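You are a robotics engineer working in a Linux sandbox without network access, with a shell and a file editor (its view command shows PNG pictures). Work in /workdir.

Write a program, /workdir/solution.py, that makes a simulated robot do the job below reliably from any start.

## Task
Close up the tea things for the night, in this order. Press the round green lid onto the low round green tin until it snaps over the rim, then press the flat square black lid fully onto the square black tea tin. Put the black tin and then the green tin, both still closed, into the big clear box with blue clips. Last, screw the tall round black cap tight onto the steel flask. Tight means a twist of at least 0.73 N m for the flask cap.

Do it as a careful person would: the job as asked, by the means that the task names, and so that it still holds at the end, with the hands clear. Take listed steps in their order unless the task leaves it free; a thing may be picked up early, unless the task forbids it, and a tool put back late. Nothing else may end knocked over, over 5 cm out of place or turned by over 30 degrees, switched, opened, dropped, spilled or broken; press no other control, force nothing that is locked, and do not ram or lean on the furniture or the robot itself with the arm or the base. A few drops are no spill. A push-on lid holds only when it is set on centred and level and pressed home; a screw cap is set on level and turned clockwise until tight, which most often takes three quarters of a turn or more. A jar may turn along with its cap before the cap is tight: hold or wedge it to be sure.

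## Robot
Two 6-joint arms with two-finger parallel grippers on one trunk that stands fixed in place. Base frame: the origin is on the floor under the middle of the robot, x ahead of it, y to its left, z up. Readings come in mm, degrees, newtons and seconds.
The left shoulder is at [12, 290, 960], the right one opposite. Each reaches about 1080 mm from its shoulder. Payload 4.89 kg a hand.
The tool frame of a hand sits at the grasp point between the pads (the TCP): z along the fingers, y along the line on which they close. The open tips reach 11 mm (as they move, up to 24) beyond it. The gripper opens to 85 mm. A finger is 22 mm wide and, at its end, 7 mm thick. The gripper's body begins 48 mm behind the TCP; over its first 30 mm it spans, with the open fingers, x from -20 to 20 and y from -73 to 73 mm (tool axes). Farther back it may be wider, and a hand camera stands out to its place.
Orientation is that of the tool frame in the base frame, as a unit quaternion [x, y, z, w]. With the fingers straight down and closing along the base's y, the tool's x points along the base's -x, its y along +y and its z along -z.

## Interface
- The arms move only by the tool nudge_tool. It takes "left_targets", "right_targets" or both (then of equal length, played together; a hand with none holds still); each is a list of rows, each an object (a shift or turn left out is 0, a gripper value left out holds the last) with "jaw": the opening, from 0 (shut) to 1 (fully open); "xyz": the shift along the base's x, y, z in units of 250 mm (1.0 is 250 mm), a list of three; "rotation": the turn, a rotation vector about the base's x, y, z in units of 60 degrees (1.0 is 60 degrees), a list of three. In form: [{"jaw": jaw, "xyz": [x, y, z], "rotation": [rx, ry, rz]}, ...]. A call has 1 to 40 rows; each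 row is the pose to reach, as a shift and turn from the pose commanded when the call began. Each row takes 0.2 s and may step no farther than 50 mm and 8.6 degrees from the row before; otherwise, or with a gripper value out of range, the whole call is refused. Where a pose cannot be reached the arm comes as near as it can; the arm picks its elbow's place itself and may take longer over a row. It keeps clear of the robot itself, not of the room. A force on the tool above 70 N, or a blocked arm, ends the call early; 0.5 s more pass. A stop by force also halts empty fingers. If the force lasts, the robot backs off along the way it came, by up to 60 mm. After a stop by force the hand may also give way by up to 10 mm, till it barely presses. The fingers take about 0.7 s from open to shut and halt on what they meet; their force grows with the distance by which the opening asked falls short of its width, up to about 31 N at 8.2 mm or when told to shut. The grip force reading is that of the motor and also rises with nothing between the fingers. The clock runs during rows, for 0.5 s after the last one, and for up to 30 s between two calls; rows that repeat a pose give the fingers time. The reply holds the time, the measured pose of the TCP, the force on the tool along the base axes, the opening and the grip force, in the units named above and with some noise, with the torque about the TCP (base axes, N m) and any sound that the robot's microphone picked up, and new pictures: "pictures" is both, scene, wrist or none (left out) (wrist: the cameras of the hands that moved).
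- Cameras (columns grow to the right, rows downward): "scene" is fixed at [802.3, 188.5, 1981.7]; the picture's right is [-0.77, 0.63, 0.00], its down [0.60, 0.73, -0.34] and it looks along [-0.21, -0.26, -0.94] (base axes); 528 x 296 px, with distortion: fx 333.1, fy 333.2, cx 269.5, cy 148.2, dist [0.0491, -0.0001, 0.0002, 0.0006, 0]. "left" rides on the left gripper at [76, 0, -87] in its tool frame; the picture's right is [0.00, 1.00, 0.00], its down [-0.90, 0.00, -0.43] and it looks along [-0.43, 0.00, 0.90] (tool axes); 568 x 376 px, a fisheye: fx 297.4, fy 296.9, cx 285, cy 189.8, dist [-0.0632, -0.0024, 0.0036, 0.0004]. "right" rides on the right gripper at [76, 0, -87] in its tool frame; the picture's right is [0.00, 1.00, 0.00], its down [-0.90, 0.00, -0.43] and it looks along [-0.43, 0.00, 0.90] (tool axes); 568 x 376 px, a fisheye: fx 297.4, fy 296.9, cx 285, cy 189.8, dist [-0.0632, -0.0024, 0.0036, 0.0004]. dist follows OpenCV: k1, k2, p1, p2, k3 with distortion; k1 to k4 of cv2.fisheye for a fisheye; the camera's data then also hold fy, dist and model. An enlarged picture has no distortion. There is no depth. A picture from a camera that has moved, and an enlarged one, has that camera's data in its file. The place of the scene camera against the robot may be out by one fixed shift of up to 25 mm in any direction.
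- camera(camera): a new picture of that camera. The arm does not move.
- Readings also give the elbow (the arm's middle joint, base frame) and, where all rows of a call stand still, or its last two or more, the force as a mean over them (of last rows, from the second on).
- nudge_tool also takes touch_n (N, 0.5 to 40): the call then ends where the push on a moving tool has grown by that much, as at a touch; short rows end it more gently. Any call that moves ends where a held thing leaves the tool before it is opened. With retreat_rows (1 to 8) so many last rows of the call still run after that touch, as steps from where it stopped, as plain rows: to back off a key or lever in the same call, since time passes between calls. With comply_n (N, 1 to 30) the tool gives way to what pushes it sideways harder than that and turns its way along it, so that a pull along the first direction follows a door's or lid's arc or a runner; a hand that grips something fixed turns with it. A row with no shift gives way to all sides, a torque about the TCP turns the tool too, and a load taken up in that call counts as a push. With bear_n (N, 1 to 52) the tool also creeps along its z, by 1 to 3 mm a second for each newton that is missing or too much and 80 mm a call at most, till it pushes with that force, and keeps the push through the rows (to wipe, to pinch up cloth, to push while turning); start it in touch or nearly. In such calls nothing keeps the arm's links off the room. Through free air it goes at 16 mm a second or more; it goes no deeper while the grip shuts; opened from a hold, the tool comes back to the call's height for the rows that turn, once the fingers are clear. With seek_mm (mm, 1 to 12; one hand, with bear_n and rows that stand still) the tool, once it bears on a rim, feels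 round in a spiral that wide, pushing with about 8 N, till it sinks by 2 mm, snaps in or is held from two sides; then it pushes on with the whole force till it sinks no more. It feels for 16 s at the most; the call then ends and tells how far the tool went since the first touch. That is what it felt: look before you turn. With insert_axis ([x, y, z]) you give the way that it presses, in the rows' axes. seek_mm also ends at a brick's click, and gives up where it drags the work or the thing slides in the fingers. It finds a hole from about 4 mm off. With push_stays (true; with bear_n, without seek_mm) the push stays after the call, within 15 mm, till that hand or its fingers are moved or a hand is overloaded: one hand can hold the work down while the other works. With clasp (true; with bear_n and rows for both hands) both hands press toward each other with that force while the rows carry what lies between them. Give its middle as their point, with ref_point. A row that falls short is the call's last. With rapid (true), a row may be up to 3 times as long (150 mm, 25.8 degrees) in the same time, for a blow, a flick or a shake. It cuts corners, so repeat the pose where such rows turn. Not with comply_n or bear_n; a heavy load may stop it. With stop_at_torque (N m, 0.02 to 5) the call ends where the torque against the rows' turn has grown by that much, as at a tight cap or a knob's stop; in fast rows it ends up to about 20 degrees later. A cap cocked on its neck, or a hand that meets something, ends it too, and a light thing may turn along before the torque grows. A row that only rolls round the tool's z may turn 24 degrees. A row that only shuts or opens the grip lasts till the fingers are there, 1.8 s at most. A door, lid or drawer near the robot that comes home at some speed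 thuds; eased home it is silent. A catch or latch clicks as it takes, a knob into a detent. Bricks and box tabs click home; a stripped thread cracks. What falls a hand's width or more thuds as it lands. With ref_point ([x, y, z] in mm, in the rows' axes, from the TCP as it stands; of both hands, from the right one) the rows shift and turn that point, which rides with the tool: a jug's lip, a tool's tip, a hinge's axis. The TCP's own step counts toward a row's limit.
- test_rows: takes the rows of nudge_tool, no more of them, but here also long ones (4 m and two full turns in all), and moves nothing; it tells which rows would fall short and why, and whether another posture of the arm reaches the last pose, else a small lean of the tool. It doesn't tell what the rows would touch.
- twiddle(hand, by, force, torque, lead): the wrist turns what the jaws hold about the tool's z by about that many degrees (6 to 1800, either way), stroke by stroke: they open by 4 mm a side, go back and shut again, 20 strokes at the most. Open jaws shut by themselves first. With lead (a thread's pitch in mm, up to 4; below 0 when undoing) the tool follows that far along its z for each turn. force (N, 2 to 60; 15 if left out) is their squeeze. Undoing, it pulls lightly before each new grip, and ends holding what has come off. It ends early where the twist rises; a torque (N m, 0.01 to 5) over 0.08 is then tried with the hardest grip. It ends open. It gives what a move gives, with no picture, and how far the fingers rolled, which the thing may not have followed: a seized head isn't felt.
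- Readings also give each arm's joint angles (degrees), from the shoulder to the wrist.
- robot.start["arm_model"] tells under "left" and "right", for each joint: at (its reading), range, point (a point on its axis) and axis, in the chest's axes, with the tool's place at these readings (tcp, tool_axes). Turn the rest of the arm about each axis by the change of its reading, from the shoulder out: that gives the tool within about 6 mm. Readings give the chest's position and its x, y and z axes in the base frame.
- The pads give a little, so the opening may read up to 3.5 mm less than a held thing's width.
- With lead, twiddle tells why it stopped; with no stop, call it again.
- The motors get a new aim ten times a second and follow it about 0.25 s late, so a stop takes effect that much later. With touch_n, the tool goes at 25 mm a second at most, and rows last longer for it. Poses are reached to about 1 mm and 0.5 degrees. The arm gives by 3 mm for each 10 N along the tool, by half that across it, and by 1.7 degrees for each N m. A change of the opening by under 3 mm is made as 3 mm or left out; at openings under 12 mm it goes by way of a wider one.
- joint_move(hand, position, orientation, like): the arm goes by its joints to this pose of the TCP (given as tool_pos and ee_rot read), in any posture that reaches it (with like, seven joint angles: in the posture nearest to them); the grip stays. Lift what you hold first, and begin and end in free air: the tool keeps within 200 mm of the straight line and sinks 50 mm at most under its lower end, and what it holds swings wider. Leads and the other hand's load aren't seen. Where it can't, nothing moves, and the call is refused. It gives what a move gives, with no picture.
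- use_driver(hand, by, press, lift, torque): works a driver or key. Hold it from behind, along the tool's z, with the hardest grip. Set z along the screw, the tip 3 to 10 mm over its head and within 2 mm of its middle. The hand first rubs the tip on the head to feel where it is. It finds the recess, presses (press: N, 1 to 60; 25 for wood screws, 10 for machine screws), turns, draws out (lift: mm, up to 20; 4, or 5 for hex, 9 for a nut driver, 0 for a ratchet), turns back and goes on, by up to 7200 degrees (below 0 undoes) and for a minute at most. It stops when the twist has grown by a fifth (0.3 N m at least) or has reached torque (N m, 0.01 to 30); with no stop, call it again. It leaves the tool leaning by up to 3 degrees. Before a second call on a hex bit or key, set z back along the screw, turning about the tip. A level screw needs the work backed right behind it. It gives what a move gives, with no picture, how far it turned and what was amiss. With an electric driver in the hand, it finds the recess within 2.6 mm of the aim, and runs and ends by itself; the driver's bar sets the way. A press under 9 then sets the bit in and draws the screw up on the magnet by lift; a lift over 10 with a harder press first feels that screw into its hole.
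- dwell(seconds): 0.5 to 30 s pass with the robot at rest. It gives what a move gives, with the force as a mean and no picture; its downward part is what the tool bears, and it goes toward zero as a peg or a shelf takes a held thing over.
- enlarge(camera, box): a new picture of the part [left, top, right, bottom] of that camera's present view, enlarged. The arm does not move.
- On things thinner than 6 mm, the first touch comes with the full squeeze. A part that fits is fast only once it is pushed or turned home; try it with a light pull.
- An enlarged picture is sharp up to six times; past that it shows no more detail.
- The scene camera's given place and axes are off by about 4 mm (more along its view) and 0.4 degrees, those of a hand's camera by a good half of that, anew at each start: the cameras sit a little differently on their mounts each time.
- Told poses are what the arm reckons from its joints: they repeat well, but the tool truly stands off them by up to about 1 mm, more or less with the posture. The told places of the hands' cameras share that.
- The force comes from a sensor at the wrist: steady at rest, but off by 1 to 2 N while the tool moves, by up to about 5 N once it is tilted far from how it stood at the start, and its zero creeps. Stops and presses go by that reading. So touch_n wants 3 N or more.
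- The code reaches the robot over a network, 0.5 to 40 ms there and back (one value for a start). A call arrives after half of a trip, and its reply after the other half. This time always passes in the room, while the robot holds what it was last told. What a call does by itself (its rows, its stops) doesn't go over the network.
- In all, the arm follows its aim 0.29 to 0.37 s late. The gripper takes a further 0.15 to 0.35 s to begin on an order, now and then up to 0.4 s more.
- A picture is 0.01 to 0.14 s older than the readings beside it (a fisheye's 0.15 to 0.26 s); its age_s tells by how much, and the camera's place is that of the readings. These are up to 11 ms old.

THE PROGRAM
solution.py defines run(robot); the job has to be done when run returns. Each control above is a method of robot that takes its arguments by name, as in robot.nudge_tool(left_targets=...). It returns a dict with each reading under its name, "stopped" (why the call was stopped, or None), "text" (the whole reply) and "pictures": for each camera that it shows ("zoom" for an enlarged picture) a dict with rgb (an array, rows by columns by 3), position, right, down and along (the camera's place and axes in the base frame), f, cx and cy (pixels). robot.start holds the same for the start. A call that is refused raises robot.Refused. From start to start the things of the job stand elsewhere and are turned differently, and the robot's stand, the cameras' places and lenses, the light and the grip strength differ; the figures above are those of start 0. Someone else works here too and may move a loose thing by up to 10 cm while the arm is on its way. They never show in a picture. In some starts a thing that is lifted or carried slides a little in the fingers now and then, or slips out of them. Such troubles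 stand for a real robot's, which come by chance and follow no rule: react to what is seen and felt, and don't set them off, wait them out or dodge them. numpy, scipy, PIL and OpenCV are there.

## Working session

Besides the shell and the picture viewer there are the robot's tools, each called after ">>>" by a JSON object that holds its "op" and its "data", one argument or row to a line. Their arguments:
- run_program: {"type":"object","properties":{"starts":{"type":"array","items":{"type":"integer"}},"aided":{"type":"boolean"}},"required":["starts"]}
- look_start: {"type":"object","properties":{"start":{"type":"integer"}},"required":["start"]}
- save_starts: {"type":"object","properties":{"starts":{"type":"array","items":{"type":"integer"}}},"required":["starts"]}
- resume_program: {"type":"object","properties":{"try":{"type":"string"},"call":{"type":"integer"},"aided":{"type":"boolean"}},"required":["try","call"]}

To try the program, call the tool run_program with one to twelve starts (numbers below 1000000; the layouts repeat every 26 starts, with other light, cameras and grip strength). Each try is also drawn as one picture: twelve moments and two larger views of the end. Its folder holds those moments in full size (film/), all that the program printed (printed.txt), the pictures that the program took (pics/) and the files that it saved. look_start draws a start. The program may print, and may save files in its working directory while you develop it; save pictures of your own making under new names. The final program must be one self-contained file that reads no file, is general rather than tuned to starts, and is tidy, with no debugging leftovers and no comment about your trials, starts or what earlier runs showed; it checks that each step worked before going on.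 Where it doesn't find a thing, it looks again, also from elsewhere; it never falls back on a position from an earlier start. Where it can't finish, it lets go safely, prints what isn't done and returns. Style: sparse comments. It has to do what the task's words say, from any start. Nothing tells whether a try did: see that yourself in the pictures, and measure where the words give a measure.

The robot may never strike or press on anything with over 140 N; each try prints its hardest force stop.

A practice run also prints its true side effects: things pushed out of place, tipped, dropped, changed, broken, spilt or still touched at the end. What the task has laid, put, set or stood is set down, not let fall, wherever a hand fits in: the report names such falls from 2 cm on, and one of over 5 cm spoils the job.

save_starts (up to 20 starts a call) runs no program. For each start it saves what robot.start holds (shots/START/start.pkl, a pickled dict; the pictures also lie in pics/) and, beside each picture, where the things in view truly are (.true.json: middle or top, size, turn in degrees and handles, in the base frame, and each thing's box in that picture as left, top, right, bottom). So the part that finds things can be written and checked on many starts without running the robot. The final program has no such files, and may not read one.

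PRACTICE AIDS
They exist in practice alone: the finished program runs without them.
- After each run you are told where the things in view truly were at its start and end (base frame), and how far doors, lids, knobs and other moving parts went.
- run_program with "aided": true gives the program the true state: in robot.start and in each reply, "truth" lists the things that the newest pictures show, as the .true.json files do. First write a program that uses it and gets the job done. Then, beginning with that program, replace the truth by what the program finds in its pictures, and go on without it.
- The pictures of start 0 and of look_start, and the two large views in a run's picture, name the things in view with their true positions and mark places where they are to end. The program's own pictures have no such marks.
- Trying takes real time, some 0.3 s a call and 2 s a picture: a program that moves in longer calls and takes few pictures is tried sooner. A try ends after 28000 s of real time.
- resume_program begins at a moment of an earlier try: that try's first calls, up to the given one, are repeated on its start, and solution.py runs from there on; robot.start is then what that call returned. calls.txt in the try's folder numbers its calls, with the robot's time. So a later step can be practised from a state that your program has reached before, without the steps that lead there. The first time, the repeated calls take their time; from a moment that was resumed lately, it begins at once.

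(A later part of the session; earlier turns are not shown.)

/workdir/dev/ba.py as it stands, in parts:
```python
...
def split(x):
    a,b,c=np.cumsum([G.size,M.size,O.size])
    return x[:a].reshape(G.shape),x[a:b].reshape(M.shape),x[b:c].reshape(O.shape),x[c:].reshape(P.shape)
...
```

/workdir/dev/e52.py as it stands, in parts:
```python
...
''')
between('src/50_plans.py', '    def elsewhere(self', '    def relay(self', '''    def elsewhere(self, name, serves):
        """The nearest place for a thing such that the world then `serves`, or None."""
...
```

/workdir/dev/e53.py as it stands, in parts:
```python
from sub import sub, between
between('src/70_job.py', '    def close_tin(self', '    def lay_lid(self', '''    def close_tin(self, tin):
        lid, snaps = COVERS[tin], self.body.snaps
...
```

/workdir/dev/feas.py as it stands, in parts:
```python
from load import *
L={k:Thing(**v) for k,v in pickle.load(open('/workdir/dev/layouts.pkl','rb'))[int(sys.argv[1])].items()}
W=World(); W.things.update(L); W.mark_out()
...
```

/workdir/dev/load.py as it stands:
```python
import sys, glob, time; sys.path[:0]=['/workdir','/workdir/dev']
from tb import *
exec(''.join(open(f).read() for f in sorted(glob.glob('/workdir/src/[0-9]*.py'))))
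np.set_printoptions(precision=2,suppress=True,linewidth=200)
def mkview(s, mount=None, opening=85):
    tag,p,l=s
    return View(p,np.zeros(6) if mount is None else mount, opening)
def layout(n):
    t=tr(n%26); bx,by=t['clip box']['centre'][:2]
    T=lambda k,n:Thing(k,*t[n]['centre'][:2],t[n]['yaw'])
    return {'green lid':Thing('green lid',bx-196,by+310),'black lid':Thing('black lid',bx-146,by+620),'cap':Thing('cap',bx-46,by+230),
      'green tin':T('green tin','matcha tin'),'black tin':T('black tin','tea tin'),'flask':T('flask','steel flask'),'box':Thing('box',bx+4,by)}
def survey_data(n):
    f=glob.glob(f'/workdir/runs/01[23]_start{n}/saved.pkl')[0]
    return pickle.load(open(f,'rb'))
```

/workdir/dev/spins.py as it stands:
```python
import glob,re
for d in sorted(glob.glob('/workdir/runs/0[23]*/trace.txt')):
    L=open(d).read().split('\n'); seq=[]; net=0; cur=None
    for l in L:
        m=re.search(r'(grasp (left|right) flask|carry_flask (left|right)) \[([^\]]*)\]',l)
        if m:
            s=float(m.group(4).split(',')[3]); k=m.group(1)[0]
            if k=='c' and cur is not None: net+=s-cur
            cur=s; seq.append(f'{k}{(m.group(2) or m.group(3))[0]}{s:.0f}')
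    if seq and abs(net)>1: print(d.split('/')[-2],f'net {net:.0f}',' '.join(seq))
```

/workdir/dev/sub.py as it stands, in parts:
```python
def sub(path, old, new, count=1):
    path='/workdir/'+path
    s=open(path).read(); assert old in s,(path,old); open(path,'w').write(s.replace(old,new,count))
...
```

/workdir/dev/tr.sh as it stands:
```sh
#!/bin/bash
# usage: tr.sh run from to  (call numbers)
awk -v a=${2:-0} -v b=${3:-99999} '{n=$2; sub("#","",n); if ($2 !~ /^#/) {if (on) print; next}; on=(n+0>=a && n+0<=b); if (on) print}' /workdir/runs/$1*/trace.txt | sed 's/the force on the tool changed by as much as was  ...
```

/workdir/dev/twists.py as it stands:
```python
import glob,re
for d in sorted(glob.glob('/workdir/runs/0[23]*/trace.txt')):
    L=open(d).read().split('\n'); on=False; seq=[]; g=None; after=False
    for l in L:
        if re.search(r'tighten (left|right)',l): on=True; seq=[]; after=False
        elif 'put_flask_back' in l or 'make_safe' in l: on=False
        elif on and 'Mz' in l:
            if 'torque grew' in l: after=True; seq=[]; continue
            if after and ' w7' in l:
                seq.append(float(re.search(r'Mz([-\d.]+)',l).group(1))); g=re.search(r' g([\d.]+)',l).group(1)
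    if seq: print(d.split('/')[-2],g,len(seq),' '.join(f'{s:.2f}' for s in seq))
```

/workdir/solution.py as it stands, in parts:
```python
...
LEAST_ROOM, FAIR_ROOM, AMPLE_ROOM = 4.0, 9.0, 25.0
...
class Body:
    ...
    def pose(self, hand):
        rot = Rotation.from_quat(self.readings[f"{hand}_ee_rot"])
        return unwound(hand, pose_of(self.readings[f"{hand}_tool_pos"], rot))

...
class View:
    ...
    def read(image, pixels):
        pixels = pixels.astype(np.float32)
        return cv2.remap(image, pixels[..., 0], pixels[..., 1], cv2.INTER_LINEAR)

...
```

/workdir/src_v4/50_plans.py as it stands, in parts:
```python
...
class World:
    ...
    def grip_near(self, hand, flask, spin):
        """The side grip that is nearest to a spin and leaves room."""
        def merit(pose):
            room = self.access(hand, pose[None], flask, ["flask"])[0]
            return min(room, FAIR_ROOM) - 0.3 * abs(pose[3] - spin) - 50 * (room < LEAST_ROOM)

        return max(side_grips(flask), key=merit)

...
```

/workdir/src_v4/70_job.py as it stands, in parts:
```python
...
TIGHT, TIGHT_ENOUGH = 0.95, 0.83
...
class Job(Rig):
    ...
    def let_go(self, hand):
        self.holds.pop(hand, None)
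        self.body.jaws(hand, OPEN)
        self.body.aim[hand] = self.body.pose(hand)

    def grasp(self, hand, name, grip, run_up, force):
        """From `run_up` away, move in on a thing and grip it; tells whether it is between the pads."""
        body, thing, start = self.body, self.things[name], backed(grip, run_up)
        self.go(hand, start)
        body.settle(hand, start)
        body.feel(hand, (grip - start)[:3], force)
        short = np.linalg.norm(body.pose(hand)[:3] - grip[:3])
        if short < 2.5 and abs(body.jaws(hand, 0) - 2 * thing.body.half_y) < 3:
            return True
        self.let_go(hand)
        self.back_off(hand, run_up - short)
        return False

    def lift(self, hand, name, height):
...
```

```bash
cd /workdir && sed -i 's/0\[23\]/0[234]/' dev/twists.py dev/spins.py; python dev/twists.py | grep 041_; python dev/spins.py | grep 041_; W=170 dev/tr.sh 041_start145 0 999 | sed -n '/tighten/,/put_flask_back/p'
```

```text
041_start136 22.6 5 0.41 0.63 0.78 0.93 1.03
041_start137 33.0 4 0.32 0.66 0.80 0.97
041_start138 37.9 7 0.37 0.39 0.41 0.69 0.81 0.74 0.98
041_start139 25.4 6 0.41 0.55 0.70 0.76 0.92 1.08
041_start140 28.8 11 0.47 0.65 0.76 0.39 0.40 0.31 0.22 0.02 0.80 0.93 1.06
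041_start141 35.5 9 0.38 0.68 0.83 0.74 0.48 0.08 0.80 0.88 1.19
041_start142 28.0 4 0.46 0.73 0.85 1.06
041_start143 22.1 4 0.55 0.72 0.86 1.02
041_start144 30.5 5 0.38 0.61 0.74 0.89 0.97
041_start145 28.4 9 0.40 0.62 0.73 0.71 0.38 0.40 -0.42 0.51 0.91
041_start146 29.8 10 0.35 0.66 0.79 0.58 0.47 0.35 0.25 0.62 0.74 1.03
041_start147 37.0 5 0.42 0.67 0.82 0.93 1.08
041_start136 net 15 gl-8 cl-22 cl-8 gl-22 cl-8
041_start137 net 60 gr-0 cr30 gr0 cr30 gr-0 cr30 cr-0
041_start140 net -8 gl-15 cl-22 gl-15 cl-22 gl-22 cl-15
 445.3 #226 tighten right
 450.7 #227 . right [658.8, 19.9, 1143.0, 84.1, -0.0, 0.0] w74.9 g28.5 F[1.1, 1.6, 5.2] Mz0.05 
 456.1 #228 . right [659.3, 19.2, 1142.1, -11.7, -0.3, 0.3] w74.9 g29.0 F[-0.2, 2.2, 3.3] Mz0.05 
 460.5 #229 . right [659.2, 19.3, 1141.5, -83.4, -0.2, 0.0] w74.9 g28.7 F[0.6, 1.3, -0.3] Mz-0.56 row 20: the torque grew by the amount asked
 461.7 #230 . right [659.2, 19.3, 1141.5, -84.9, -0.2, 0.2] w74.9 g28.9 F[0.4, -0.3, -0.8] Mz0.4 
 462.9 #231 . right [659.0, 19.4, 1141.4, -88.4, -0.1, 0.2] w74.9 g28.7 F[0.7, 0.0, -0.9] Mz0.62 
 464.1 #232 . right [658.9, 19.5, 1141.4, -91.5, -0.1, 0.2] w74.9 g28.9 F[0.8, -0.2, -0.5] Mz0.73 
 465.3 #233 . right [658.5, 19.5, 1141.0, -94.6, -0.0, 0.3] w74.9 g28.4 F[-0.6, 0.4, -0.4] Mz0.71 
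 466.5 #234 . right [659.3, 19.4, 1141.0, -97.9, -0.2, -0.0] w74.9 g28.8 F[-0.9, 0.5, -0.7] Mz0.38 
 467.8 #235 . right [658.6, 20.0, 1141.1, -101.0, -0.2, 0.1] w74.9 g28.5 F[-1.3, 0.5, -0.2] Mz0.4 
 469.7 #236 . right [659.2, 19.8, 1141.2, -103.6, -0.2, 0.1] w74.9 g28.9 F[0.5, 0.8, 0.1] Mz-0.42 
 471.0 #237 . right [658.9, 19.6, 1141.2, -105.8, -0.2, 0.1] w74.9 g28.5 F[0.4, -0.3, -0.5] Mz0.51 
 472.3 #238 . right [659.2, 19.9, 1141.2, -109.0, -0.2, -0.0] w74.9 g28.4 F[-1.3, -0.8, -0.4] Mz0.91 
 473.9 #239 . right [659.2, 20.0, 1141.3, -109.5, -0.2, -0.0] w85.2 g0.1 F[0.5, 0.0, 0.2] Mz-0.03 
 480.3 #241 put_flask_back 
```

```bash
cd /workdir && for r in 146 143; do W=170 dev/tr.sh 041_start$r 0 999 | grep -i "flask" | grep -v "fit\|pic\|weight" | head -40; W=170 dev/tr.sh 041_start$r 0 999 | tail -14; done
```

```text
 7.7 #2 survey (black lid,black tin,box,cap,flask,green lid,green tin) (black lid,black tin,box,cap,flask,green lid,green tin)
 44.7 #18 identify (View,View,View,View,View,View) (black lid,black tin,box,cap,flask,green lid,green tin) 0.40 -> {green lid(598.0,9.0,y0.0,f850.0), black lid(649.0,318.
 92.0 #37 survey (black lid,black tin,box,cap,flask,green lid,green tin) (black lid,black tin,box,cap,flask,green lid,green tin)
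 129.8 #53 identify (View,View,View,View,View,View) (black lid,black tin,box,cap,flask,green lid,green tin) 0.40 -> {green lid(644.0,15.0,y0.0,f850.0), green tin(788.0,93
 418.9 #184 cap_flask 
 418.9 #184 capping (left,right) -> (left,left,flask(660.0,20.0,y0.0,f850.0),None)
 418.9 #184 hold_flask left
 430.0 #188 recognise View flask False -> flask(1005.9,234.2,y0.0,f850.0)
 440.9 #191 grasp left flask [1003.9, 234.2, 1045.0, -0.0, 76.0, 0.0] 90.00 3
 449.4 #194 capping (left) (left) -> (left,left,flask(660.0,20.0,y0.0,f850.0),None)
 449.4 #194 move_flask left flask(660.0,20.0,y0.0,f850.0)
 449.4 #194 carry_flask left [658.2, 20.8, 1045.0, -22.5, 76.0, 0.0]
 450.7 #195 lift left flask 18
 511.9 #239 carry_flask -> True
 527.0 #246 set_on right flask 8 [660.0, 20.0, 0.0, 183.9, 0.0, 0.0]
 532.4 #248 recognise View flask False -> flask(659.3,21.5,y-22.4,f850.0)
 532.4 #248 hover right cap(659.3,21.5,y-22.4,f1111.0) flask [660.0, 20.0, 0.0, 183.9, 0.0, 0.0]
 578.2 #269 put_flask_back 
 583.6 #272 move_flask left closed flask(1005.9,234.2,y0.0,f850.0) f
 583.6 #272 carry_flask left [1003.9, 234.2, 1045.0, -0.0, 76.0, 0.0]
 584.8 #273 lift left flask 18
 645.4 #317 carry_flask -> True
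 645.4 #317 release_flask left
 630.2 #307 weight left -> 0.33
 632.9 #309 weight left -> 0.53
 635.6 #311 weight left -> 0.70
 638.3 #313 weight left -> 0.16
 640.0 #314 . left [1004.0, 235.0, 1057.3, 1.1, 76.0, -0.9] w75.2 g30.0 F[1.2, 2.4, 2.6] Mz-0.55 row 6: TOUCH
 640.0 #314 renew_grip left
 641.9 #315 . left [1004.0, 235.0, 1057.2, 1.1, 76.0, -0.9] w84.7 g0.1 F[0.8, 2.3, 4.2] Mz-0.54 
 645.4 #317 . left [1003.8, 234.8, 1045.0, 1.1, 76.0, -0.9] w75.2 g29.4 F[1.3, 2.8, 4.2] Mz-0.6 
 645.4 #317 carry_flask -> True
 645.4 #317 release_flask left
 647.1 #318 . left [1003.8, 234.8, 1045.0, 1.1, 76.0, -0.9] w84.7 g0.1 F[1.7, 2.9, 4.2] Mz-0.6 
 649.5 #319 make_safe 
Done.
cpu 32s pictures 47
 7.7 #2 survey (black lid,black tin,box,cap,flask,green lid,green tin) (black lid,black tin,box,cap,flask,green lid,green tin)
 44.3 #18 identify (View,View,View,View,View,View) (black lid,black tin,box,cap,flask,green lid,green tin) 0.40 -> {green lid(550.0,60.0,y0.0,f850.0), cap(700.0,-24.0,y0.
 332.1 #150 cap_flask 
 332.1 #150 capping (left,right) -> (left,left,flask(600.0,80.0,y0.0,f850.0),None)
 332.1 #150 hold_flask left
 345.9 #153 recognise View flask False -> flask(743.3,183.7,y0.0,f850.0)
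 350.0 #155 grasp left flask [741.3, 184.0, 1045.0, -7.5, 76.0, 0.0] 90.00 3
 362.5 #162 capping (left) (left) -> (left,left,flask(600.0,80.0,y0.0,f850.0),None)
 362.5 #162 move_flask left flask(600.0,80.0,y0.0,f850.0)
 362.5 #162 carry_flask left [598.2, 80.8, 1045.0, -22.5, 76.0, 0.0]
 364.1 #163 lift left flask 18
 398.3 #187 carry_flask -> True
 419.6 #198 set_on right flask 8 [600.0, 80.0, 0.0, 190.3, 0.0, 0.0]
 424.7 #200 recognise View flask False -> flask(598.0,79.9,y-14.9,f850.0)
 424.7 #200 hover right cap(598.0,79.9,y-14.9,f1111.0) flask [600.0, 80.0, 0.0, 190.3, 0.0, 0.0]
 465.6 #219 put_flask_back 
 470.2 #222 move_flask left closed flask(743.3,183.7,y0.0,f850.0) f
 470.2 #222 carry_flask left [741.3, 184.0, 1045.0, -7.5, 76.0, 0.0]
 471.3 #223 lift left flask 18
 505.1 #247 carry_flask -> True
 505.1 #247 release_flask left
 489.8 #237 weight left -> 4.88
 492.5 #239 weight left -> 5.01
 495.1 #241 weight left -> 4.95
 497.8 #243 weight left -> 5.07
 500.1 #244 . left [742.1, 183.8, 1050.7, -7.9, 75.8, 0.0] w75.2 g21.4 F[0.1, -2.5, -4.1] Mz0.34 row 9: TOUCH
 500.1 #244 renew_grip left
 501.5 #245 . left [742.1, 183.9, 1050.7, -7.9, 75.8, 0.0] w85.2 g0.0 F[0.1, -2.1, -0.4] Mz0.27 
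 505.1 #247 . left [742.0, 184.2, 1045.6, -7.8, 75.8, 0.1] w75.2 g21.8 F[-0.3, -2.2, 0.2] Mz0.31 
 505.1 #247 carry_flask -> True
 505.1 #247 release_flask left
 506.8 #248 . left [742.0, 184.2, 1045.6, -7.8, 75.8, 0.1] w84.8 g0.1 F[0.1, -2.3, -0.1] Mz0.29 
 509.2 #249 make_safe 
Done.
cpu 30s pictures 39
```

```bash
cd /workdir && cat > /tmp/ed.py <<'EOF'
import sys; sys.path.insert(0,'/workdir/dev')
from sub import *
p='src/70_job.py'
sub(p,'''        self.let_go(hand)
        if most < TIGHT_ENOUGH:''','''        self.let_go(hand)
        flask = self.things["flask"]  # once the cap has taken up its twist, the flask turns along
        self.things["flask"] = replace(flask, yaw=flask.yaw - 3 * max(twists - 4, 0))
        if most < TIGHT_ENOUGH:''')
p='src/50_plans.py'
sub(p,'"""The side grip that is nearest to a spin and leaves room."""','"""A side grip that is near a spin and leaves room."""')
sub(p,'return min(room, FAIR_ROOM) - 0.3 * abs(pose[3] - spin) - 50 * (room < LEAST_ROOM)','return room - ((pose[3] - spin) / 4) ** 2 - 1000 * (room < LEAST_ROOM)')
EOF
python3 /tmp/ed.py; cat build.sh; ./build.sh; awk 'length>120{print FILENAME": "FNR": "length}' solution.py; python -m pyflakes solution.py 2>&1 | head; python - <<'EOF'
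import ast,re
s=open('/workdir/solution.py').read(); t=ast.parse(s)
names=set()
for n in ast.walk(t):
    if isinstance(n,(ast.FunctionDef,ast.ClassDef)): names.add(n.name)
    elif isinstance(n,ast.Name) and isinstance(n.ctx,ast.Store): names.add(n.id)
    elif isinstance(n,ast.Attribute) and isinstance(n.ctx,ast.Store): names.add(n.attr)
    elif isinstance(n,ast.arg): names.add(n.arg)
    elif isinstance(n,ast.alias): names.add(n.asname or n.name)
print([n for n in sorted(names) if len(re.findall(r'\b'+re.escape(n)+r'\b',s))<2])
EOF
wc solution.py; grep -n "#" solution.py
```

```text
#!/bin/bash
cd /workdir; cat src/[0-9]*.py > solution.py
python3.13: No module named pyflakes
[]
 1737  9967 85013 solution.py
40:# ---------------------------------------------------------------- things
85:    body: Shape         # what a finger meets
86:    rim: Shape          # the top edge that a camera sees, at its height
88:    hem: Shape = None   # a cover's lower edge, or the inner edge of the box's rim
89:    depth: float = 0.0  # how far below the top the fingertips grip
169:# ---------------------------------------------------------------- arm geometry
170:# A pose is (x, y, z, spin, pitch, lean): fingers down, leant about x, pitched about y, spun about z.
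399:# ---------------------------------------------------------------- the robot's calls
486:# ---------------------------------------------------------------- pictures
727:    if thing.kind == "box":  # its rim's two edges are easily taken for each other
763:# ---------------------------------------------------------------- plans
885:        slant_cost = 1.5 if thing.body.height < 20 else 0.4  # slanted pads catch little of a flat lid
1052:# ---------------------------------------------------------------- looking
1254:# ---------------------------------------------------------------- the job
1269:    # -- gripping and letting go
1427:    # -- covers that have fallen
1459:    # -- the tins
1520:    # -- the flask
1663:        flask = self.things["flask"]  # once the cap has taken up its twist, the flask turns along
1682:    # -- the whole
```

```bash
cd /workdir && grep -H "MOVED" runs/0[234]*/trace.txt | sed 's/  */ /g' | cut -c1-120; echo; grep -H "grasp *-> False\|lift *-> False" runs/0[234]*/trace.txt | sed 's/  */ /g' | cut -c1-120; ls runs | cut -d_ -f1 | uniq -c | tr '\n' ' '
```

```text
runs/021_start13/trace.txt: 314.1 #149 MOVED box 78
runs/024_start1/trace.txt: 176.9 #67 MOVED green lid 36
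runs/024_start14/trace.txt: 197.9 #79 MOVED green lid 39
runs/024_start4/trace.txt: 206.4 #84 MOVED green lid 33
runs/025_start4/trace.txt: 240.4 #95 MOVED green lid 22
runs/025_start9/trace.txt: 348.4 #147 MOVED black lid 15
runs/032_start123/trace.txt: 524.8 #37 MOVED cap 21
runs/033_start133/trace.txt: 134.7 #65 MOVED black tin 67

runs/024_start1/trace.txt: 120.0 #47 grasp -> False
runs/024_start1/trace.txt: 168.2 #64 grasp -> False
runs/024_start1/trace.txt: 393.0 #153 grasp -> False
runs/024_start1/trace.txt: 604.5 #248 grasp -> False
runs/024_start14/trace.txt: 118.7 #47 grasp -> False
runs/024_start14/trace.txt: 350.0 #145 grasp -> False
runs/024_start14/trace.txt: 471.0 #194 grasp -> False
runs/024_start14/trace.txt: 601.7 #249 grasp -> False
runs/024_start4/trace.txt: 119.3 #46 grasp -> False
runs/024_start4/trace.txt: 413.7 #167 grasp -> False
runs/024_start4/trace.txt: 532.0 #214 grasp -> False
runs/024_start4/trace.txt: 650.1 #261 grasp -> False
runs/024_start9/trace.txt: 124.6 #54 grasp -> False
runs/024_start9/trace.txt: 568.3 #228 grasp -> False
      1 002       1 003       1 004       1 005       1 006       1 007       1 008       1 009       1 010       1 011      10 012      10 013       1 014       1 015       4 016       4 017       4 018       4 019       8 020      12 021       6 022      12 023       4 024       4 025       2 026       3 027       3 028       1 029       1 030      12 031       1 032      12 033       4 034       3 035       1 036       1 037       1 038       1 039       1 040      12 041 
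```

```bash
cd /workdir && ./build.sh && python -m py_compile solution.py && rm -rf src_v5 && cp -r src src_v5 && (cd dev && OMP_NUM_THREADS=1 timeout 500 python mock.py 0 26 | cut -c1-6 | tr '\n' ' ') ; md5sum solution.py
```

```text
0 ok   1 ok   2 ok   3 ok   4 ok   5 ok   6 ok   7 ok   8 ok   9 ok   10 ok  11 ok  12 ok  13 ok  14 ok  15 ok  16 ok  17 ok  18 ok  19 ok  20 ok  21 ok  22 ok  23 ok  24 ok  25 ok  d891b96aff16e8cfc87336b59c290c5a  solution.py
```

>>> {"op": "run_program", "data": {
  "starts": [148,149,150,151,152,153,154,155,156,157,158,159]
}}

```text
start 148: the program ran to its end; ended at 553 s after 269 calls; force stops 0; side effects: none; picture: runs/042_start148/film.png
truly, at the start (base frame, mm): matcha tin middle [660.0, 200.0, 872.0], turned 108.0 degrees; tea tin middle [861.0, 120.0, 906.0], turned -66.0 degrees; clip box middle [846.0, -300.0, 900.0], turned -90.0 degrees; steel flask middle [755.0, 59.0, 990.0], turned -8.0 degrees
truly, at the end (base frame, mm): matcha tin middle [857.0, -324.0, 883.0], turned -57.0 degrees; tea tin middle [762.0, -255.0, 910.0], turned 0.0 degrees; clip box middle [846.0, -300.0, 900.0], turned -90.0 degrees; steel flask middle [757.0, 58.0, 990.0], turned -2.0 degrees
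truly, parts that move: left box clip turns from 0 (shut) to 198 (open) degrees: 196.7 at the start, 196.7 to 196.7 on the way, 196.7 at the end; middle bench drawer slides from 0 (shut) to 340 (open) mm: 0 at the start, 0 to 0 on the way, 0 at the end; left bench drawer slides from 0 (shut) to 340 (open) mm: 0 at the start, 0 to 0 on the way, 0 at the end; right box clip turns from 0 (shut) to 198 (open) degrees: 196.7 at the start, 196.7 to 196.7 on the way, 196.7 at the end
Done.

start 149: the program ran to its end; ended at 520 s after 269 calls; force stops 0; side effects: none; picture: runs/042_start149/film.png
truly, at the start (base frame, mm): matcha tin middle [527.0, 101.0, 872.0], turned -3.0 degrees; tea tin middle [629.0, 108.0, 906.0], turned -60.0 degrees; clip box middle [646.0, -350.0, 900.0], turned -90.0 degrees; steel flask middle [983.0, -21.0, 990.0], turned -59.0 degrees; matcha tin lid middle [450.0, -40.0, 856.0], turned -90.0 degrees
truly, at the end (base frame, mm): matcha tin middle [655.0, -374.0, 883.0], turned 72.0 degrees; tea tin middle [563.0, -306.0, 910.0], turned 1.0 degrees; clip box middle [646.0, -350.0, 900.0], turned -90.0 degrees; steel flask middle [984.0, -21.0, 990.0], turned -53.0 degrees; whisk tube lid middle [500.0, 800.0, 949.0], turned -90.0 degrees
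truly, parts that move: left box clip turns from 0 (shut) to 198 (open) degrees: 196.7 at the start, 196.7 to 196.7 on the way, 196.7 at the end; right box clip turns from 0 (shut) to 198 (open) degrees: 196.7 at the start, 196.7 to 196.7 on the way, 196.7 at the end; middle bench drawer slides from 0 (shut) to 340 (open) mm: 0 at the start, 0 to 0 on the way, 0 at the end; left bench drawer slides from 0 (shut) to 340 (open) mm: 0 at the start, 0 to 0 on the way, 0 at the end
Done.

start 150: the program ran to its end; ended at 536 s after 277 calls; force stops 0; side effects: none; picture: runs/042_start150/film.png
truly, at the start (base frame, mm): matcha tin middle [720.0, 121.0, 872.0], turned 11.0 degrees; tea tin middle [795.0, 411.0, 906.0], turned -47.0 degrees; clip box middle [796.0, -250.0, 900.0], turned -90.0 degrees; steel flask middle [965.0, 193.0, 990.0], turned 3.0 degrees; lid middle [650.0, 370.0, 859.0], turned -90.0 degrees; matcha tin lid middle [600.0, 60.0, 856.0], turned -90.0 degrees
truly, at the end (base frame, mm): matcha tin middle [803.0, -274.0, 883.0], turned 85.0 degrees; tea tin middle [712.0, -207.0, 910.0], turned 180.0 degrees; clip box middle [796.0, -250.0, 900.0], turned -90.0 degrees; steel flask middle [967.0, 193.0, 990.0], turned 7.0 degrees
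truly, parts that move: left box clip turns from 0 (shut) to 198 (open) degrees: 196.7 at the start, 196.7 to 196.7 on the way, 196.7 at the end; right box clip turns from 0 (shut) to 198 (open) degrees: 196.7 at the start, 196.7 to 196.7 on the way, 196.7 at the end; middle bench drawer slides from 0 (shut) to 340 (open) mm: 0 at the start, 0 to 0 on the way, 0 at the end
Done.

start 151: the program ran to its end; ended at 538 s after 274 calls; force stops 0; side effects: none; picture: runs/042_start151/film.png
truly, at the start (base frame, mm): matcha tin middle [480.0, 284.0, 872.0], turned -83.0 degrees; tea tin middle [795.0, 416.0, 906.0], turned -176.0 degrees; clip box middle [746.0, -300.0, 900.0], turned -90.0 degrees; steel flask middle [934.0, 182.0, 990.0], turned 24.0 degrees; lid middle [600.0, 320.0, 859.0], turned -90.0 degrees
truly, at the end (base frame, mm): matcha tin middle [760.0, -323.0, 883.0], turned -23.0 degrees; tea tin middle [662.0, -254.0, 910.0], turned 89.0 degrees; clip box middle [746.0, -300.0, 900.0], turned -90.0 degrees; steel flask middle [933.0, 182.0, 990.0], turned 30.0 degrees
truly, parts that move: left box clip turns from 0 (shut) to 198 (open) degrees: 196.7 at the start, 196.7 to 196.7 on the way, 196.7 at the end; right box clip turns from 0 (shut) to 198 (open) degrees: 196.7 at the start, 196.7 to 196.7 on the way, 196.7 at the end; middle bench drawer slides from 0 (shut) to 340 (open) mm: 0 at the start, 0 to 0 on the way, 0 at the end; left bench drawer slides from 0 (shut) to 340 (open) mm: 0 at the start, 0 to 0 on the way, 0 at the end
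Done.

start 152: the program ran to its end; ended at 534 s after 270 calls; force stops 0; side effects: none; picture: runs/042_start152/film.png
truly, at the start (base frame, mm): matcha tin middle [544.0, 83.0, 872.0], turned 169.0 degrees; tea tin middle [816.0, 100.0, 906.0], turned 78.0 degrees; clip box middle [746.0, -350.0, 900.0], turned -90.0 degrees; steel flask middle [1009.0, 147.0, 990.0], turned 160.0 degrees; matcha tin lid middle [550.0, -40.0, 856.0], turned -90.0 degrees
truly, at the end (base frame, mm): matcha tin middle [756.0, -375.0, 883.0], turned -116.0 degrees; tea tin middle [662.0, -304.0, 910.0], turned 0.0 degrees; clip box middle [746.0, -350.0, 900.0], turned -90.0 degrees; steel flask middle [1010.0, 147.0, 990.0], turned 164.0 degrees
truly, parts that move: left box clip turns from 0 (shut) to 198 (open) degrees: 196.7 at the start, 196.7 to 196.7 on the way, 196.7 at the end; right box clip turns from 0 (shut) to 198 (open) degrees: 196.7 at the start, 196.7 to 196.7 on the way, 196.7 at the end
Done.

start 153: the program ran to its end; ended at 598 s after 318 calls; force stops 0; side effects: none; picture: runs/042_start153/film.png
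truly, at the start (base frame, mm): matcha tin middle [671.0, 234.0, 872.0], turned 128.0 degrees; tea tin middle [776.0, 482.0, 906.0], turned 106.0 degrees; clip box middle [746.0, -250.0, 900.0], turned -90.0 degrees; steel flask middle [970.0, -97.0, 990.0], turned 95.0 degrees
truly, at the end (base frame, mm): matcha tin middle [761.0, -273.0, 883.0], turned 99.0 degrees; tea tin middle [659.0, -206.0, 910.0], turned 0.0 degrees; clip box middle [746.0, -250.0, 900.0], turned -90.0 degrees; steel flask middle [968.0, -99.0, 990.0], turned 90.0 degrees
truly, parts that move: left box clip turns from 0 (shut) to 198 (open) degrees: 196.7 at the start, 196.7 to 196.7 on the way, 196.7 at the end; right box clip turns from 0 (shut) to 198 (open) degrees: 196.7 at the start, 196.7 to 196.7 on the way, 196.7 at the end
Done.

start 154: the program ran to its end; ended at 509 s after 250 calls; force stops 0; side effects: none; picture: runs/042_start154/film.png
truly, at the start (base frame, mm): matcha tin middle [648.0, 255.0, 872.0], turned -57.0 degrees; tea tin middle [834.0, 355.0, 906.0], turned 68.0 degrees; clip box middle [746.0, -250.0, 900.0], turned -90.0 degrees; steel flask middle [780.0, 141.0, 990.0], turned -20.0 degrees; lid middle [600.0, 370.0, 859.0], turned -90.0 degrees; matcha tin lid middle [550.0, 60.0, 856.0], turned -90.0 degrees
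truly, at the end (base frame, mm): matcha tin middle [758.0, -273.0, 883.0], turned -57.0 degrees; tea tin middle [660.0, -205.0, 910.0], turned 0.0 degrees; clip box middle [746.0, -250.0, 900.0], turned -90.0 degrees; steel flask middle [779.0, 141.0, 990.0], turned -22.0 degrees
truly, parts that move: left box clip turns from 0 (shut) to 198 (open) degrees: 196.7 at the start, 196.7 to 196.7 on the way, 196.7 at the end; right box clip turns from 0 (shut) to 198 (open) degrees: 196.7 at the start, 196.7 to 196.7 on the way, 196.7 at the end
Done.

start 155: the program ran to its end; ended at 542 s after 272 calls; force stops 0; side effects: none; picture: runs/042_start155/film.png
truly, at the start (base frame, mm): matcha tin middle [409.0, 319.0, 872.0], turned -172.0 degrees; tea tin middle [812.0, 380.0, 906.0], turned -131.0 degrees; clip box middle [696.0, -300.0, 900.0], turned -90.0 degrees; steel flask middle [874.0, 235.0, 990.0], turned -89.0 degrees
truly, at the end (base frame, mm): matcha tin middle [708.0, -324.0, 883.0], turned -127.0 degrees; tea tin middle [610.0, -257.0, 910.0], turned 90.0 degrees; clip box middle [696.0, -300.0, 900.0], turned -90.0 degrees; steel flask middle [876.0, 234.0, 990.0], turned -90.0 degrees
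truly, parts that move: left box clip turns from 0 (shut) to 198 (open) degrees: 196.7 at the start, 196.7 to 196.7 on the way, 196.7 at the end; right box clip turns from 0 (shut) to 198 (open) degrees: 196.7 at the start, 196.7 to 196.7 on the way, 196.7 at the end; middle bench drawer slides from 0 (shut) to 340 (open) mm: 0 at the start, 0 to 0 on the way, 0 at the end; left bench drawer slides from 0 (shut) to 340 (open) mm: 0 at the start, 0 to 0 on the way, 0 at the end
Done.

start 156: the program ran to its end; ended at 522 s after 270 calls; force stops 0; side effects: none; picture: runs/042_start156/film.png
truly, at the start (base frame, mm): matcha tin middle [563.0, 86.0, 872.0], turned -176.0 degrees; tea tin middle [753.0, 196.0, 906.0], turned 65.0 degrees; clip box middle [796.0, -350.0, 900.0], turned -90.0 degrees; steel flask middle [939.0, -90.0, 990.0], turned 61.0 degrees; matcha tin lid middle [600.0, -40.0, 856.0], turned -90.0 degrees
truly, at the end (base frame, mm): matcha tin middle [804.0, -374.0, 883.0], turned -101.0 degrees; tea tin middle [711.0, -304.0, 910.0], turned 90.0 degrees; clip box middle [796.0, -350.0, 900.0], turned -90.0 degrees; steel flask middle [939.0, -90.0, 990.0], turned 60.0 degrees
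truly, parts that move: left box clip turns from 0 (shut) to 198 (open) degrees: 196.7 at the start, 196.7 to 196.7 on the way, 196.7 at the end; middle bench drawer slides from 0 (shut) to 340 (open) mm: 0 at the start, 0 to 0 on the way, 0 at the end; right box clip turns from 0 (shut) to 198 (open) degrees: 196.7 at the start, 196.7 to 196.7 on the way, 196.7 at the end
Done.

start 157: the program ran to its end; ended at 496 s after 248 calls; force stops 0; side effects: none; picture: runs/042_start157/film.png
truly, at the start (base frame, mm): matcha tin middle [516.0, 189.0, 872.0], turned -163.0 degrees; tea tin middle [773.0, 457.0, 906.0], turned -29.0 degrees; clip box middle [696.0, -300.0, 900.0], turned -90.0 degrees; steel flask middle [837.0, 8.0, 990.0], turned 176.0 degrees; lid middle [550.0, 320.0, 859.0], turned -90.0 degrees
truly, at the end (base frame, mm): matcha tin middle [703.0, -324.0, 883.0], turned -103.0 degrees; tea tin middle [612.0, -254.0, 910.0], turned -89.0 degrees; clip box middle [696.0, -300.0, 900.0], turned -90.0 degrees; steel flask middle [838.0, 6.0, 990.0], turned 173.0 degrees
truly, parts that move: left box clip turns from 0 (shut) to 198 (open) degrees: 196.7 at the start, 196.7 to 196.7 on the way, 196.7 at the end; right box clip turns from 0 (shut) to 198 (open) degrees: 196.7 at the start, 196.7 to 196.7 on the way, 196.7 at the end; middle bench drawer slides from 0 (shut) to 340 (open) mm: 0 at the start, 0 to 0 on the way, 0 at the end; left bench drawer slides from 0 (shut) to 340 (open) mm: 0 at the start, 0 to 0 on the way, 0 at the end
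Done.

start 158: the program ran to its end; ended at 598 s after 300 calls; force stops 0; side effects: none; picture: runs/042_start158/film.png
truly, at the start (base frame, mm): matcha tin middle [588.0, 125.0, 872.0], turned 170.0 degrees; tea tin middle [734.0, 266.0, 906.0], turned 30.0 degrees; clip box middle [746.0, -300.0, 900.0], turned -90.0 degrees; steel flask middle [992.0, 124.0, 990.0], turned 136.0 degrees
truly, at the end (base frame, mm): matcha tin middle [755.0, -324.0, 883.0], turned -115.0 degrees; tea tin middle [661.0, -256.0, 910.0], turned -90.0 degrees; clip box middle [746.0, -300.0, 900.0], turned -90.0 degrees; steel flask middle [993.0, 125.0, 990.0], turned 138.0 degrees
truly, parts that move: left box clip turns from 0 (shut) to 198 (open) degrees: 196.7 at the start, 196.7 to 196.7 on the way, 196.7 at the end; right box clip turns from 0 (shut) to 198 (open) degrees: 196.7 at the start, 196.7 to 196.7 on the way, 196.7 at the end
Done.

start 159: the program ran to its end; ended at 560 s after 281 calls; force stops 0; side effects: none; picture: runs/042_start159/film.png
truly, at the start (base frame, mm): matcha tin middle [497.0, 200.0, 872.0], turned -100.0 degrees; tea tin middle [731.0, 336.0, 906.0], turned -26.0 degrees; clip box middle [746.0, -300.0, 900.0], turned -90.0 degrees; steel flask middle [994.0, 52.0, 990.0], turned -5.0 degrees; lid middle [600.0, 320.0, 859.0], turned -90.0 degrees; matcha tin lid middle [550.0, 10.0, 856.0], turned -90.0 degrees
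truly, at the end (base frame, mm): matcha tin middle [759.0, -325.0, 883.0], turned -38.0 degrees; tea tin middle [662.0, -255.0, 910.0], turned -90.0 degrees; clip box middle [746.0, -300.0, 900.0], turned -90.0 degrees; steel flask middle [995.0, 52.0, 990.0], turned -5.0 degrees
truly, parts that move: left box clip turns from 0 (shut) to 198 (open) degrees: 196.7 at the start, 196.7 to 196.7 on the way, 196.7 at the end; right box clip turns from 0 (shut) to 198 (open) degrees: 196.7 at the start, 196.7 to 196.7 on the way, 196.7 at the end; middle bench drawer slides from 0 (shut) to 340 (open) mm: 0 at the start, 0 to 0 on the way, 0 at the end; left bench drawer slides from 0 (shut) to 340 (open) mm: 0 at the start, 0 to 0 on the way, 0 at the end
Done.
```

```bash
cd /workdir; ls runs/042_start148 runs/042_start148/film; ls runs/042_start148/pics | tail -6; tail -5 runs/042_start148/calls.txt; cat > dev/ends.py <<'EOF'
import cv2,glob,sys,numpy as np
run=sys.argv[1]; tiles=[]
for d in sorted(glob.glob(f'/workdir/runs/{run}_start*')):
    im=cv2.imread(d+'/film.png'); t=im[620:980,0:640]
    t=t[60:330,130:560].copy(); cv2.putText(t,d.split('start')[-1],(5,20),0,0.7,(0,255,255),2)
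    fs=sorted(glob.glob(d+'/film/*')); 
    tiles.append(t)
while len(tiles)%4: tiles.append(0*tiles[0])
cv2.imwrite('/workdir/pics/a.png',np.vstack([np.hstack(tiles[i:i+4]) for i in range(0,len(tiles),4)]))
EOF
rm -f pics/a.png; python dev/ends.py 042
```

```text
runs/042_start148:
calls.txt
film
film.png
pics
printed.txt
solution.py

runs/042_start148/film:
00_0s.png
01_27s.png
02_60s.png
03_87s.png
04_117s.png
05_151s.png
06_182s.png
07_234s.png
08_293s.png
09_375s.png
10_465s.png
11_553s.png
257_right.json
257_right.png
264_right.json
264_right.png
266_right.json
266_right.png
265 541.4 s nudge_tool
266 543.8 s nudge_tool
267 545.4 s nudge_tool
268 547.8 s nudge_tool
269 552.7 s nudge_tool
```

View /workdir/pics/a.png

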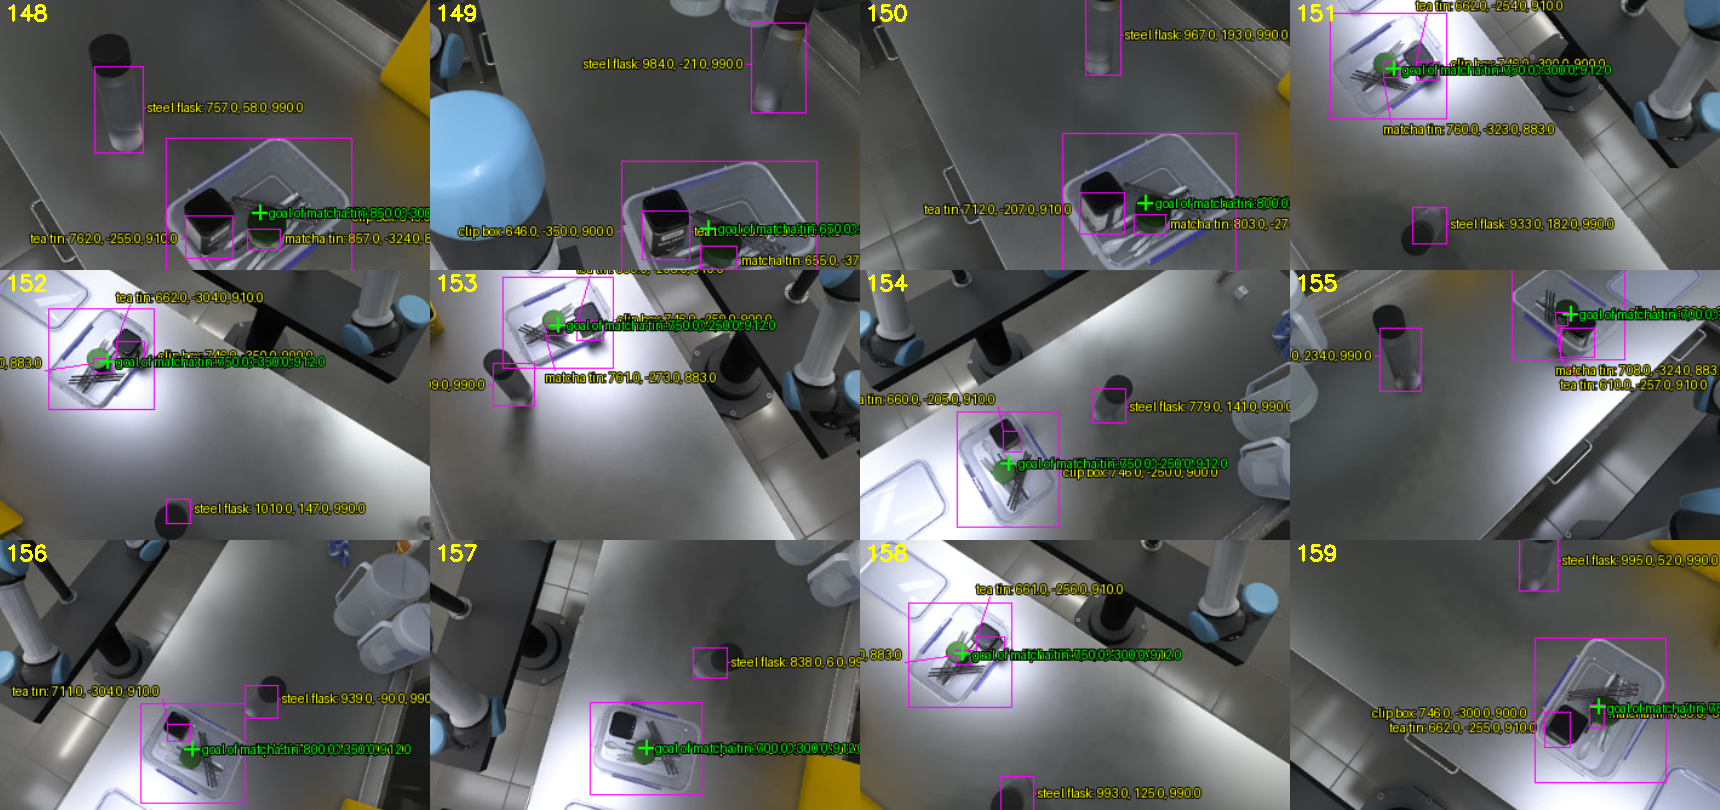

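```bash
cd /workdir && python - <<'EOF'
import cv2,glob,json,numpy as np
print(cv2.imread('runs/042_start148/film/11_553s.png').shape)
import os
print(sorted(os.listdir('runs/042_start148/pics'))[:200:2][-60:])
print(open(sorted(glob.glob('runs/042_start148/pics/*.json'))[-1]).read())
print([l for l in open('runs/042_start148/calls.txt') if 'camera' in l][-14:])
EOF
```

```text
(400, 640, 3)
['000_left.json', '000_right.json', '000_scene.json', '005_right.json', '008_right.json', '012_right.json', '018_left.json', '020_left.json', '024_left.json', '028_left.json', '031_left.json', '033_left.json', '036_left.json', '038_left.json', '041_left.json', '043_left.json', '056_left.json', '058_left.json', '067_left.json', '079_left.json', '086_left.json', '089_left.json', '098_left.json', '110_left.json', '122_right.json', '124_right.json', '126_right.json', '128_right.json', '132_right.json', '134_right.json', '138_left.json', '151_left.json', '163_right.json', '170_right.json', '172_right.json', '181_right.json', '183_right.json', '187_right.json', '198_right.json', '200_right.json', '211_right.json', '213_right.json', '216_left.json', '219_left.json', '244_left.json', '246_left.json', '257_right.json', '264_right.json', '266_right.json']
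{"position": [738.4, 23.1, 1260.1], "right": [0.003, -1.0, 0.0043], "down": [-0.8986, -0.0008, 0.4387], "along": [-0.4387, -0.0052, -0.8986], "f": 297.4, "cx": 285.0, "cy": 189.8, "fy": 296.9, "dist": [-0.0632, -0.0024, 0.0036, 0.0004], "model": "fisheye", "age_s": 0.208}
['149 323.3 s camera\n', '151 326.9 s camera\n', '154 335.8 s camera\n', '164 357.3 s camera\n', '166 360.4 s camera\n', '176 379.2 s camera\n', '178 382.8 s camera\n', '181 393.1 s camera\n', '183 396.9 s camera\n', '207 434.5 s camera\n', '209 438.6 s camera\n', '219 457.5 s camera\n', '225 470.8 s camera\n', '227 472.9 s camera\n']
```

```bash
cd /workdir && cat > dev/ends2.py <<'EOF'
import cv2,glob,json,sys,numpy as np
run=sys.argv[1]; tiles=[]
for d in sorted(glob.glob(f'/workdir/runs/{run}_start*')):
    js=[(f,json.load(open(f))) for f in sorted(glob.glob(d+'/pics/*.json')) if 'scene' not in f]
    # the last close look into the box: camera low, at y < -150
    def hit(c): p,a=np.array(c['position']),np.array(c['along']); return p+a*(900-p[2])/a[2]
    f=[f for f,c in js if c['position'][2]<1180 and c['along'][2]<-0.6 and hit(c)[1]<-190 and hit(c)[0]>500][-1]
    a=cv2.imread(f[:-5]+'.png')[0:300,110:460]
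    a=np.clip(a*(150/np.percentile(a,70)),0,255).astype(np.uint8)
    b=cv2.imread(sorted(glob.glob(d+'/film/*'))[-1]); b=cv2.resize(np.clip(b*1.4,0,255).astype(np.uint8),(480,300),interpolation=cv2.INTER_AREA)
    t=np.hstack([a,b]); cv2.putText(t,d.split('start')[-1],(5,20),0,0.7,(0,255,255),2); tiles.append(t)
while len(tiles)%2: tiles.append(0*tiles[0])
cv2.imwrite('/workdir/pics/a.png',np.vstack([np.hstack(tiles[i:i+2]) for i in range(0,len(tiles),2)]))
EOF
rm -f pics/a.png; python dev/ends2.py 042
```

```text
(no output)
```

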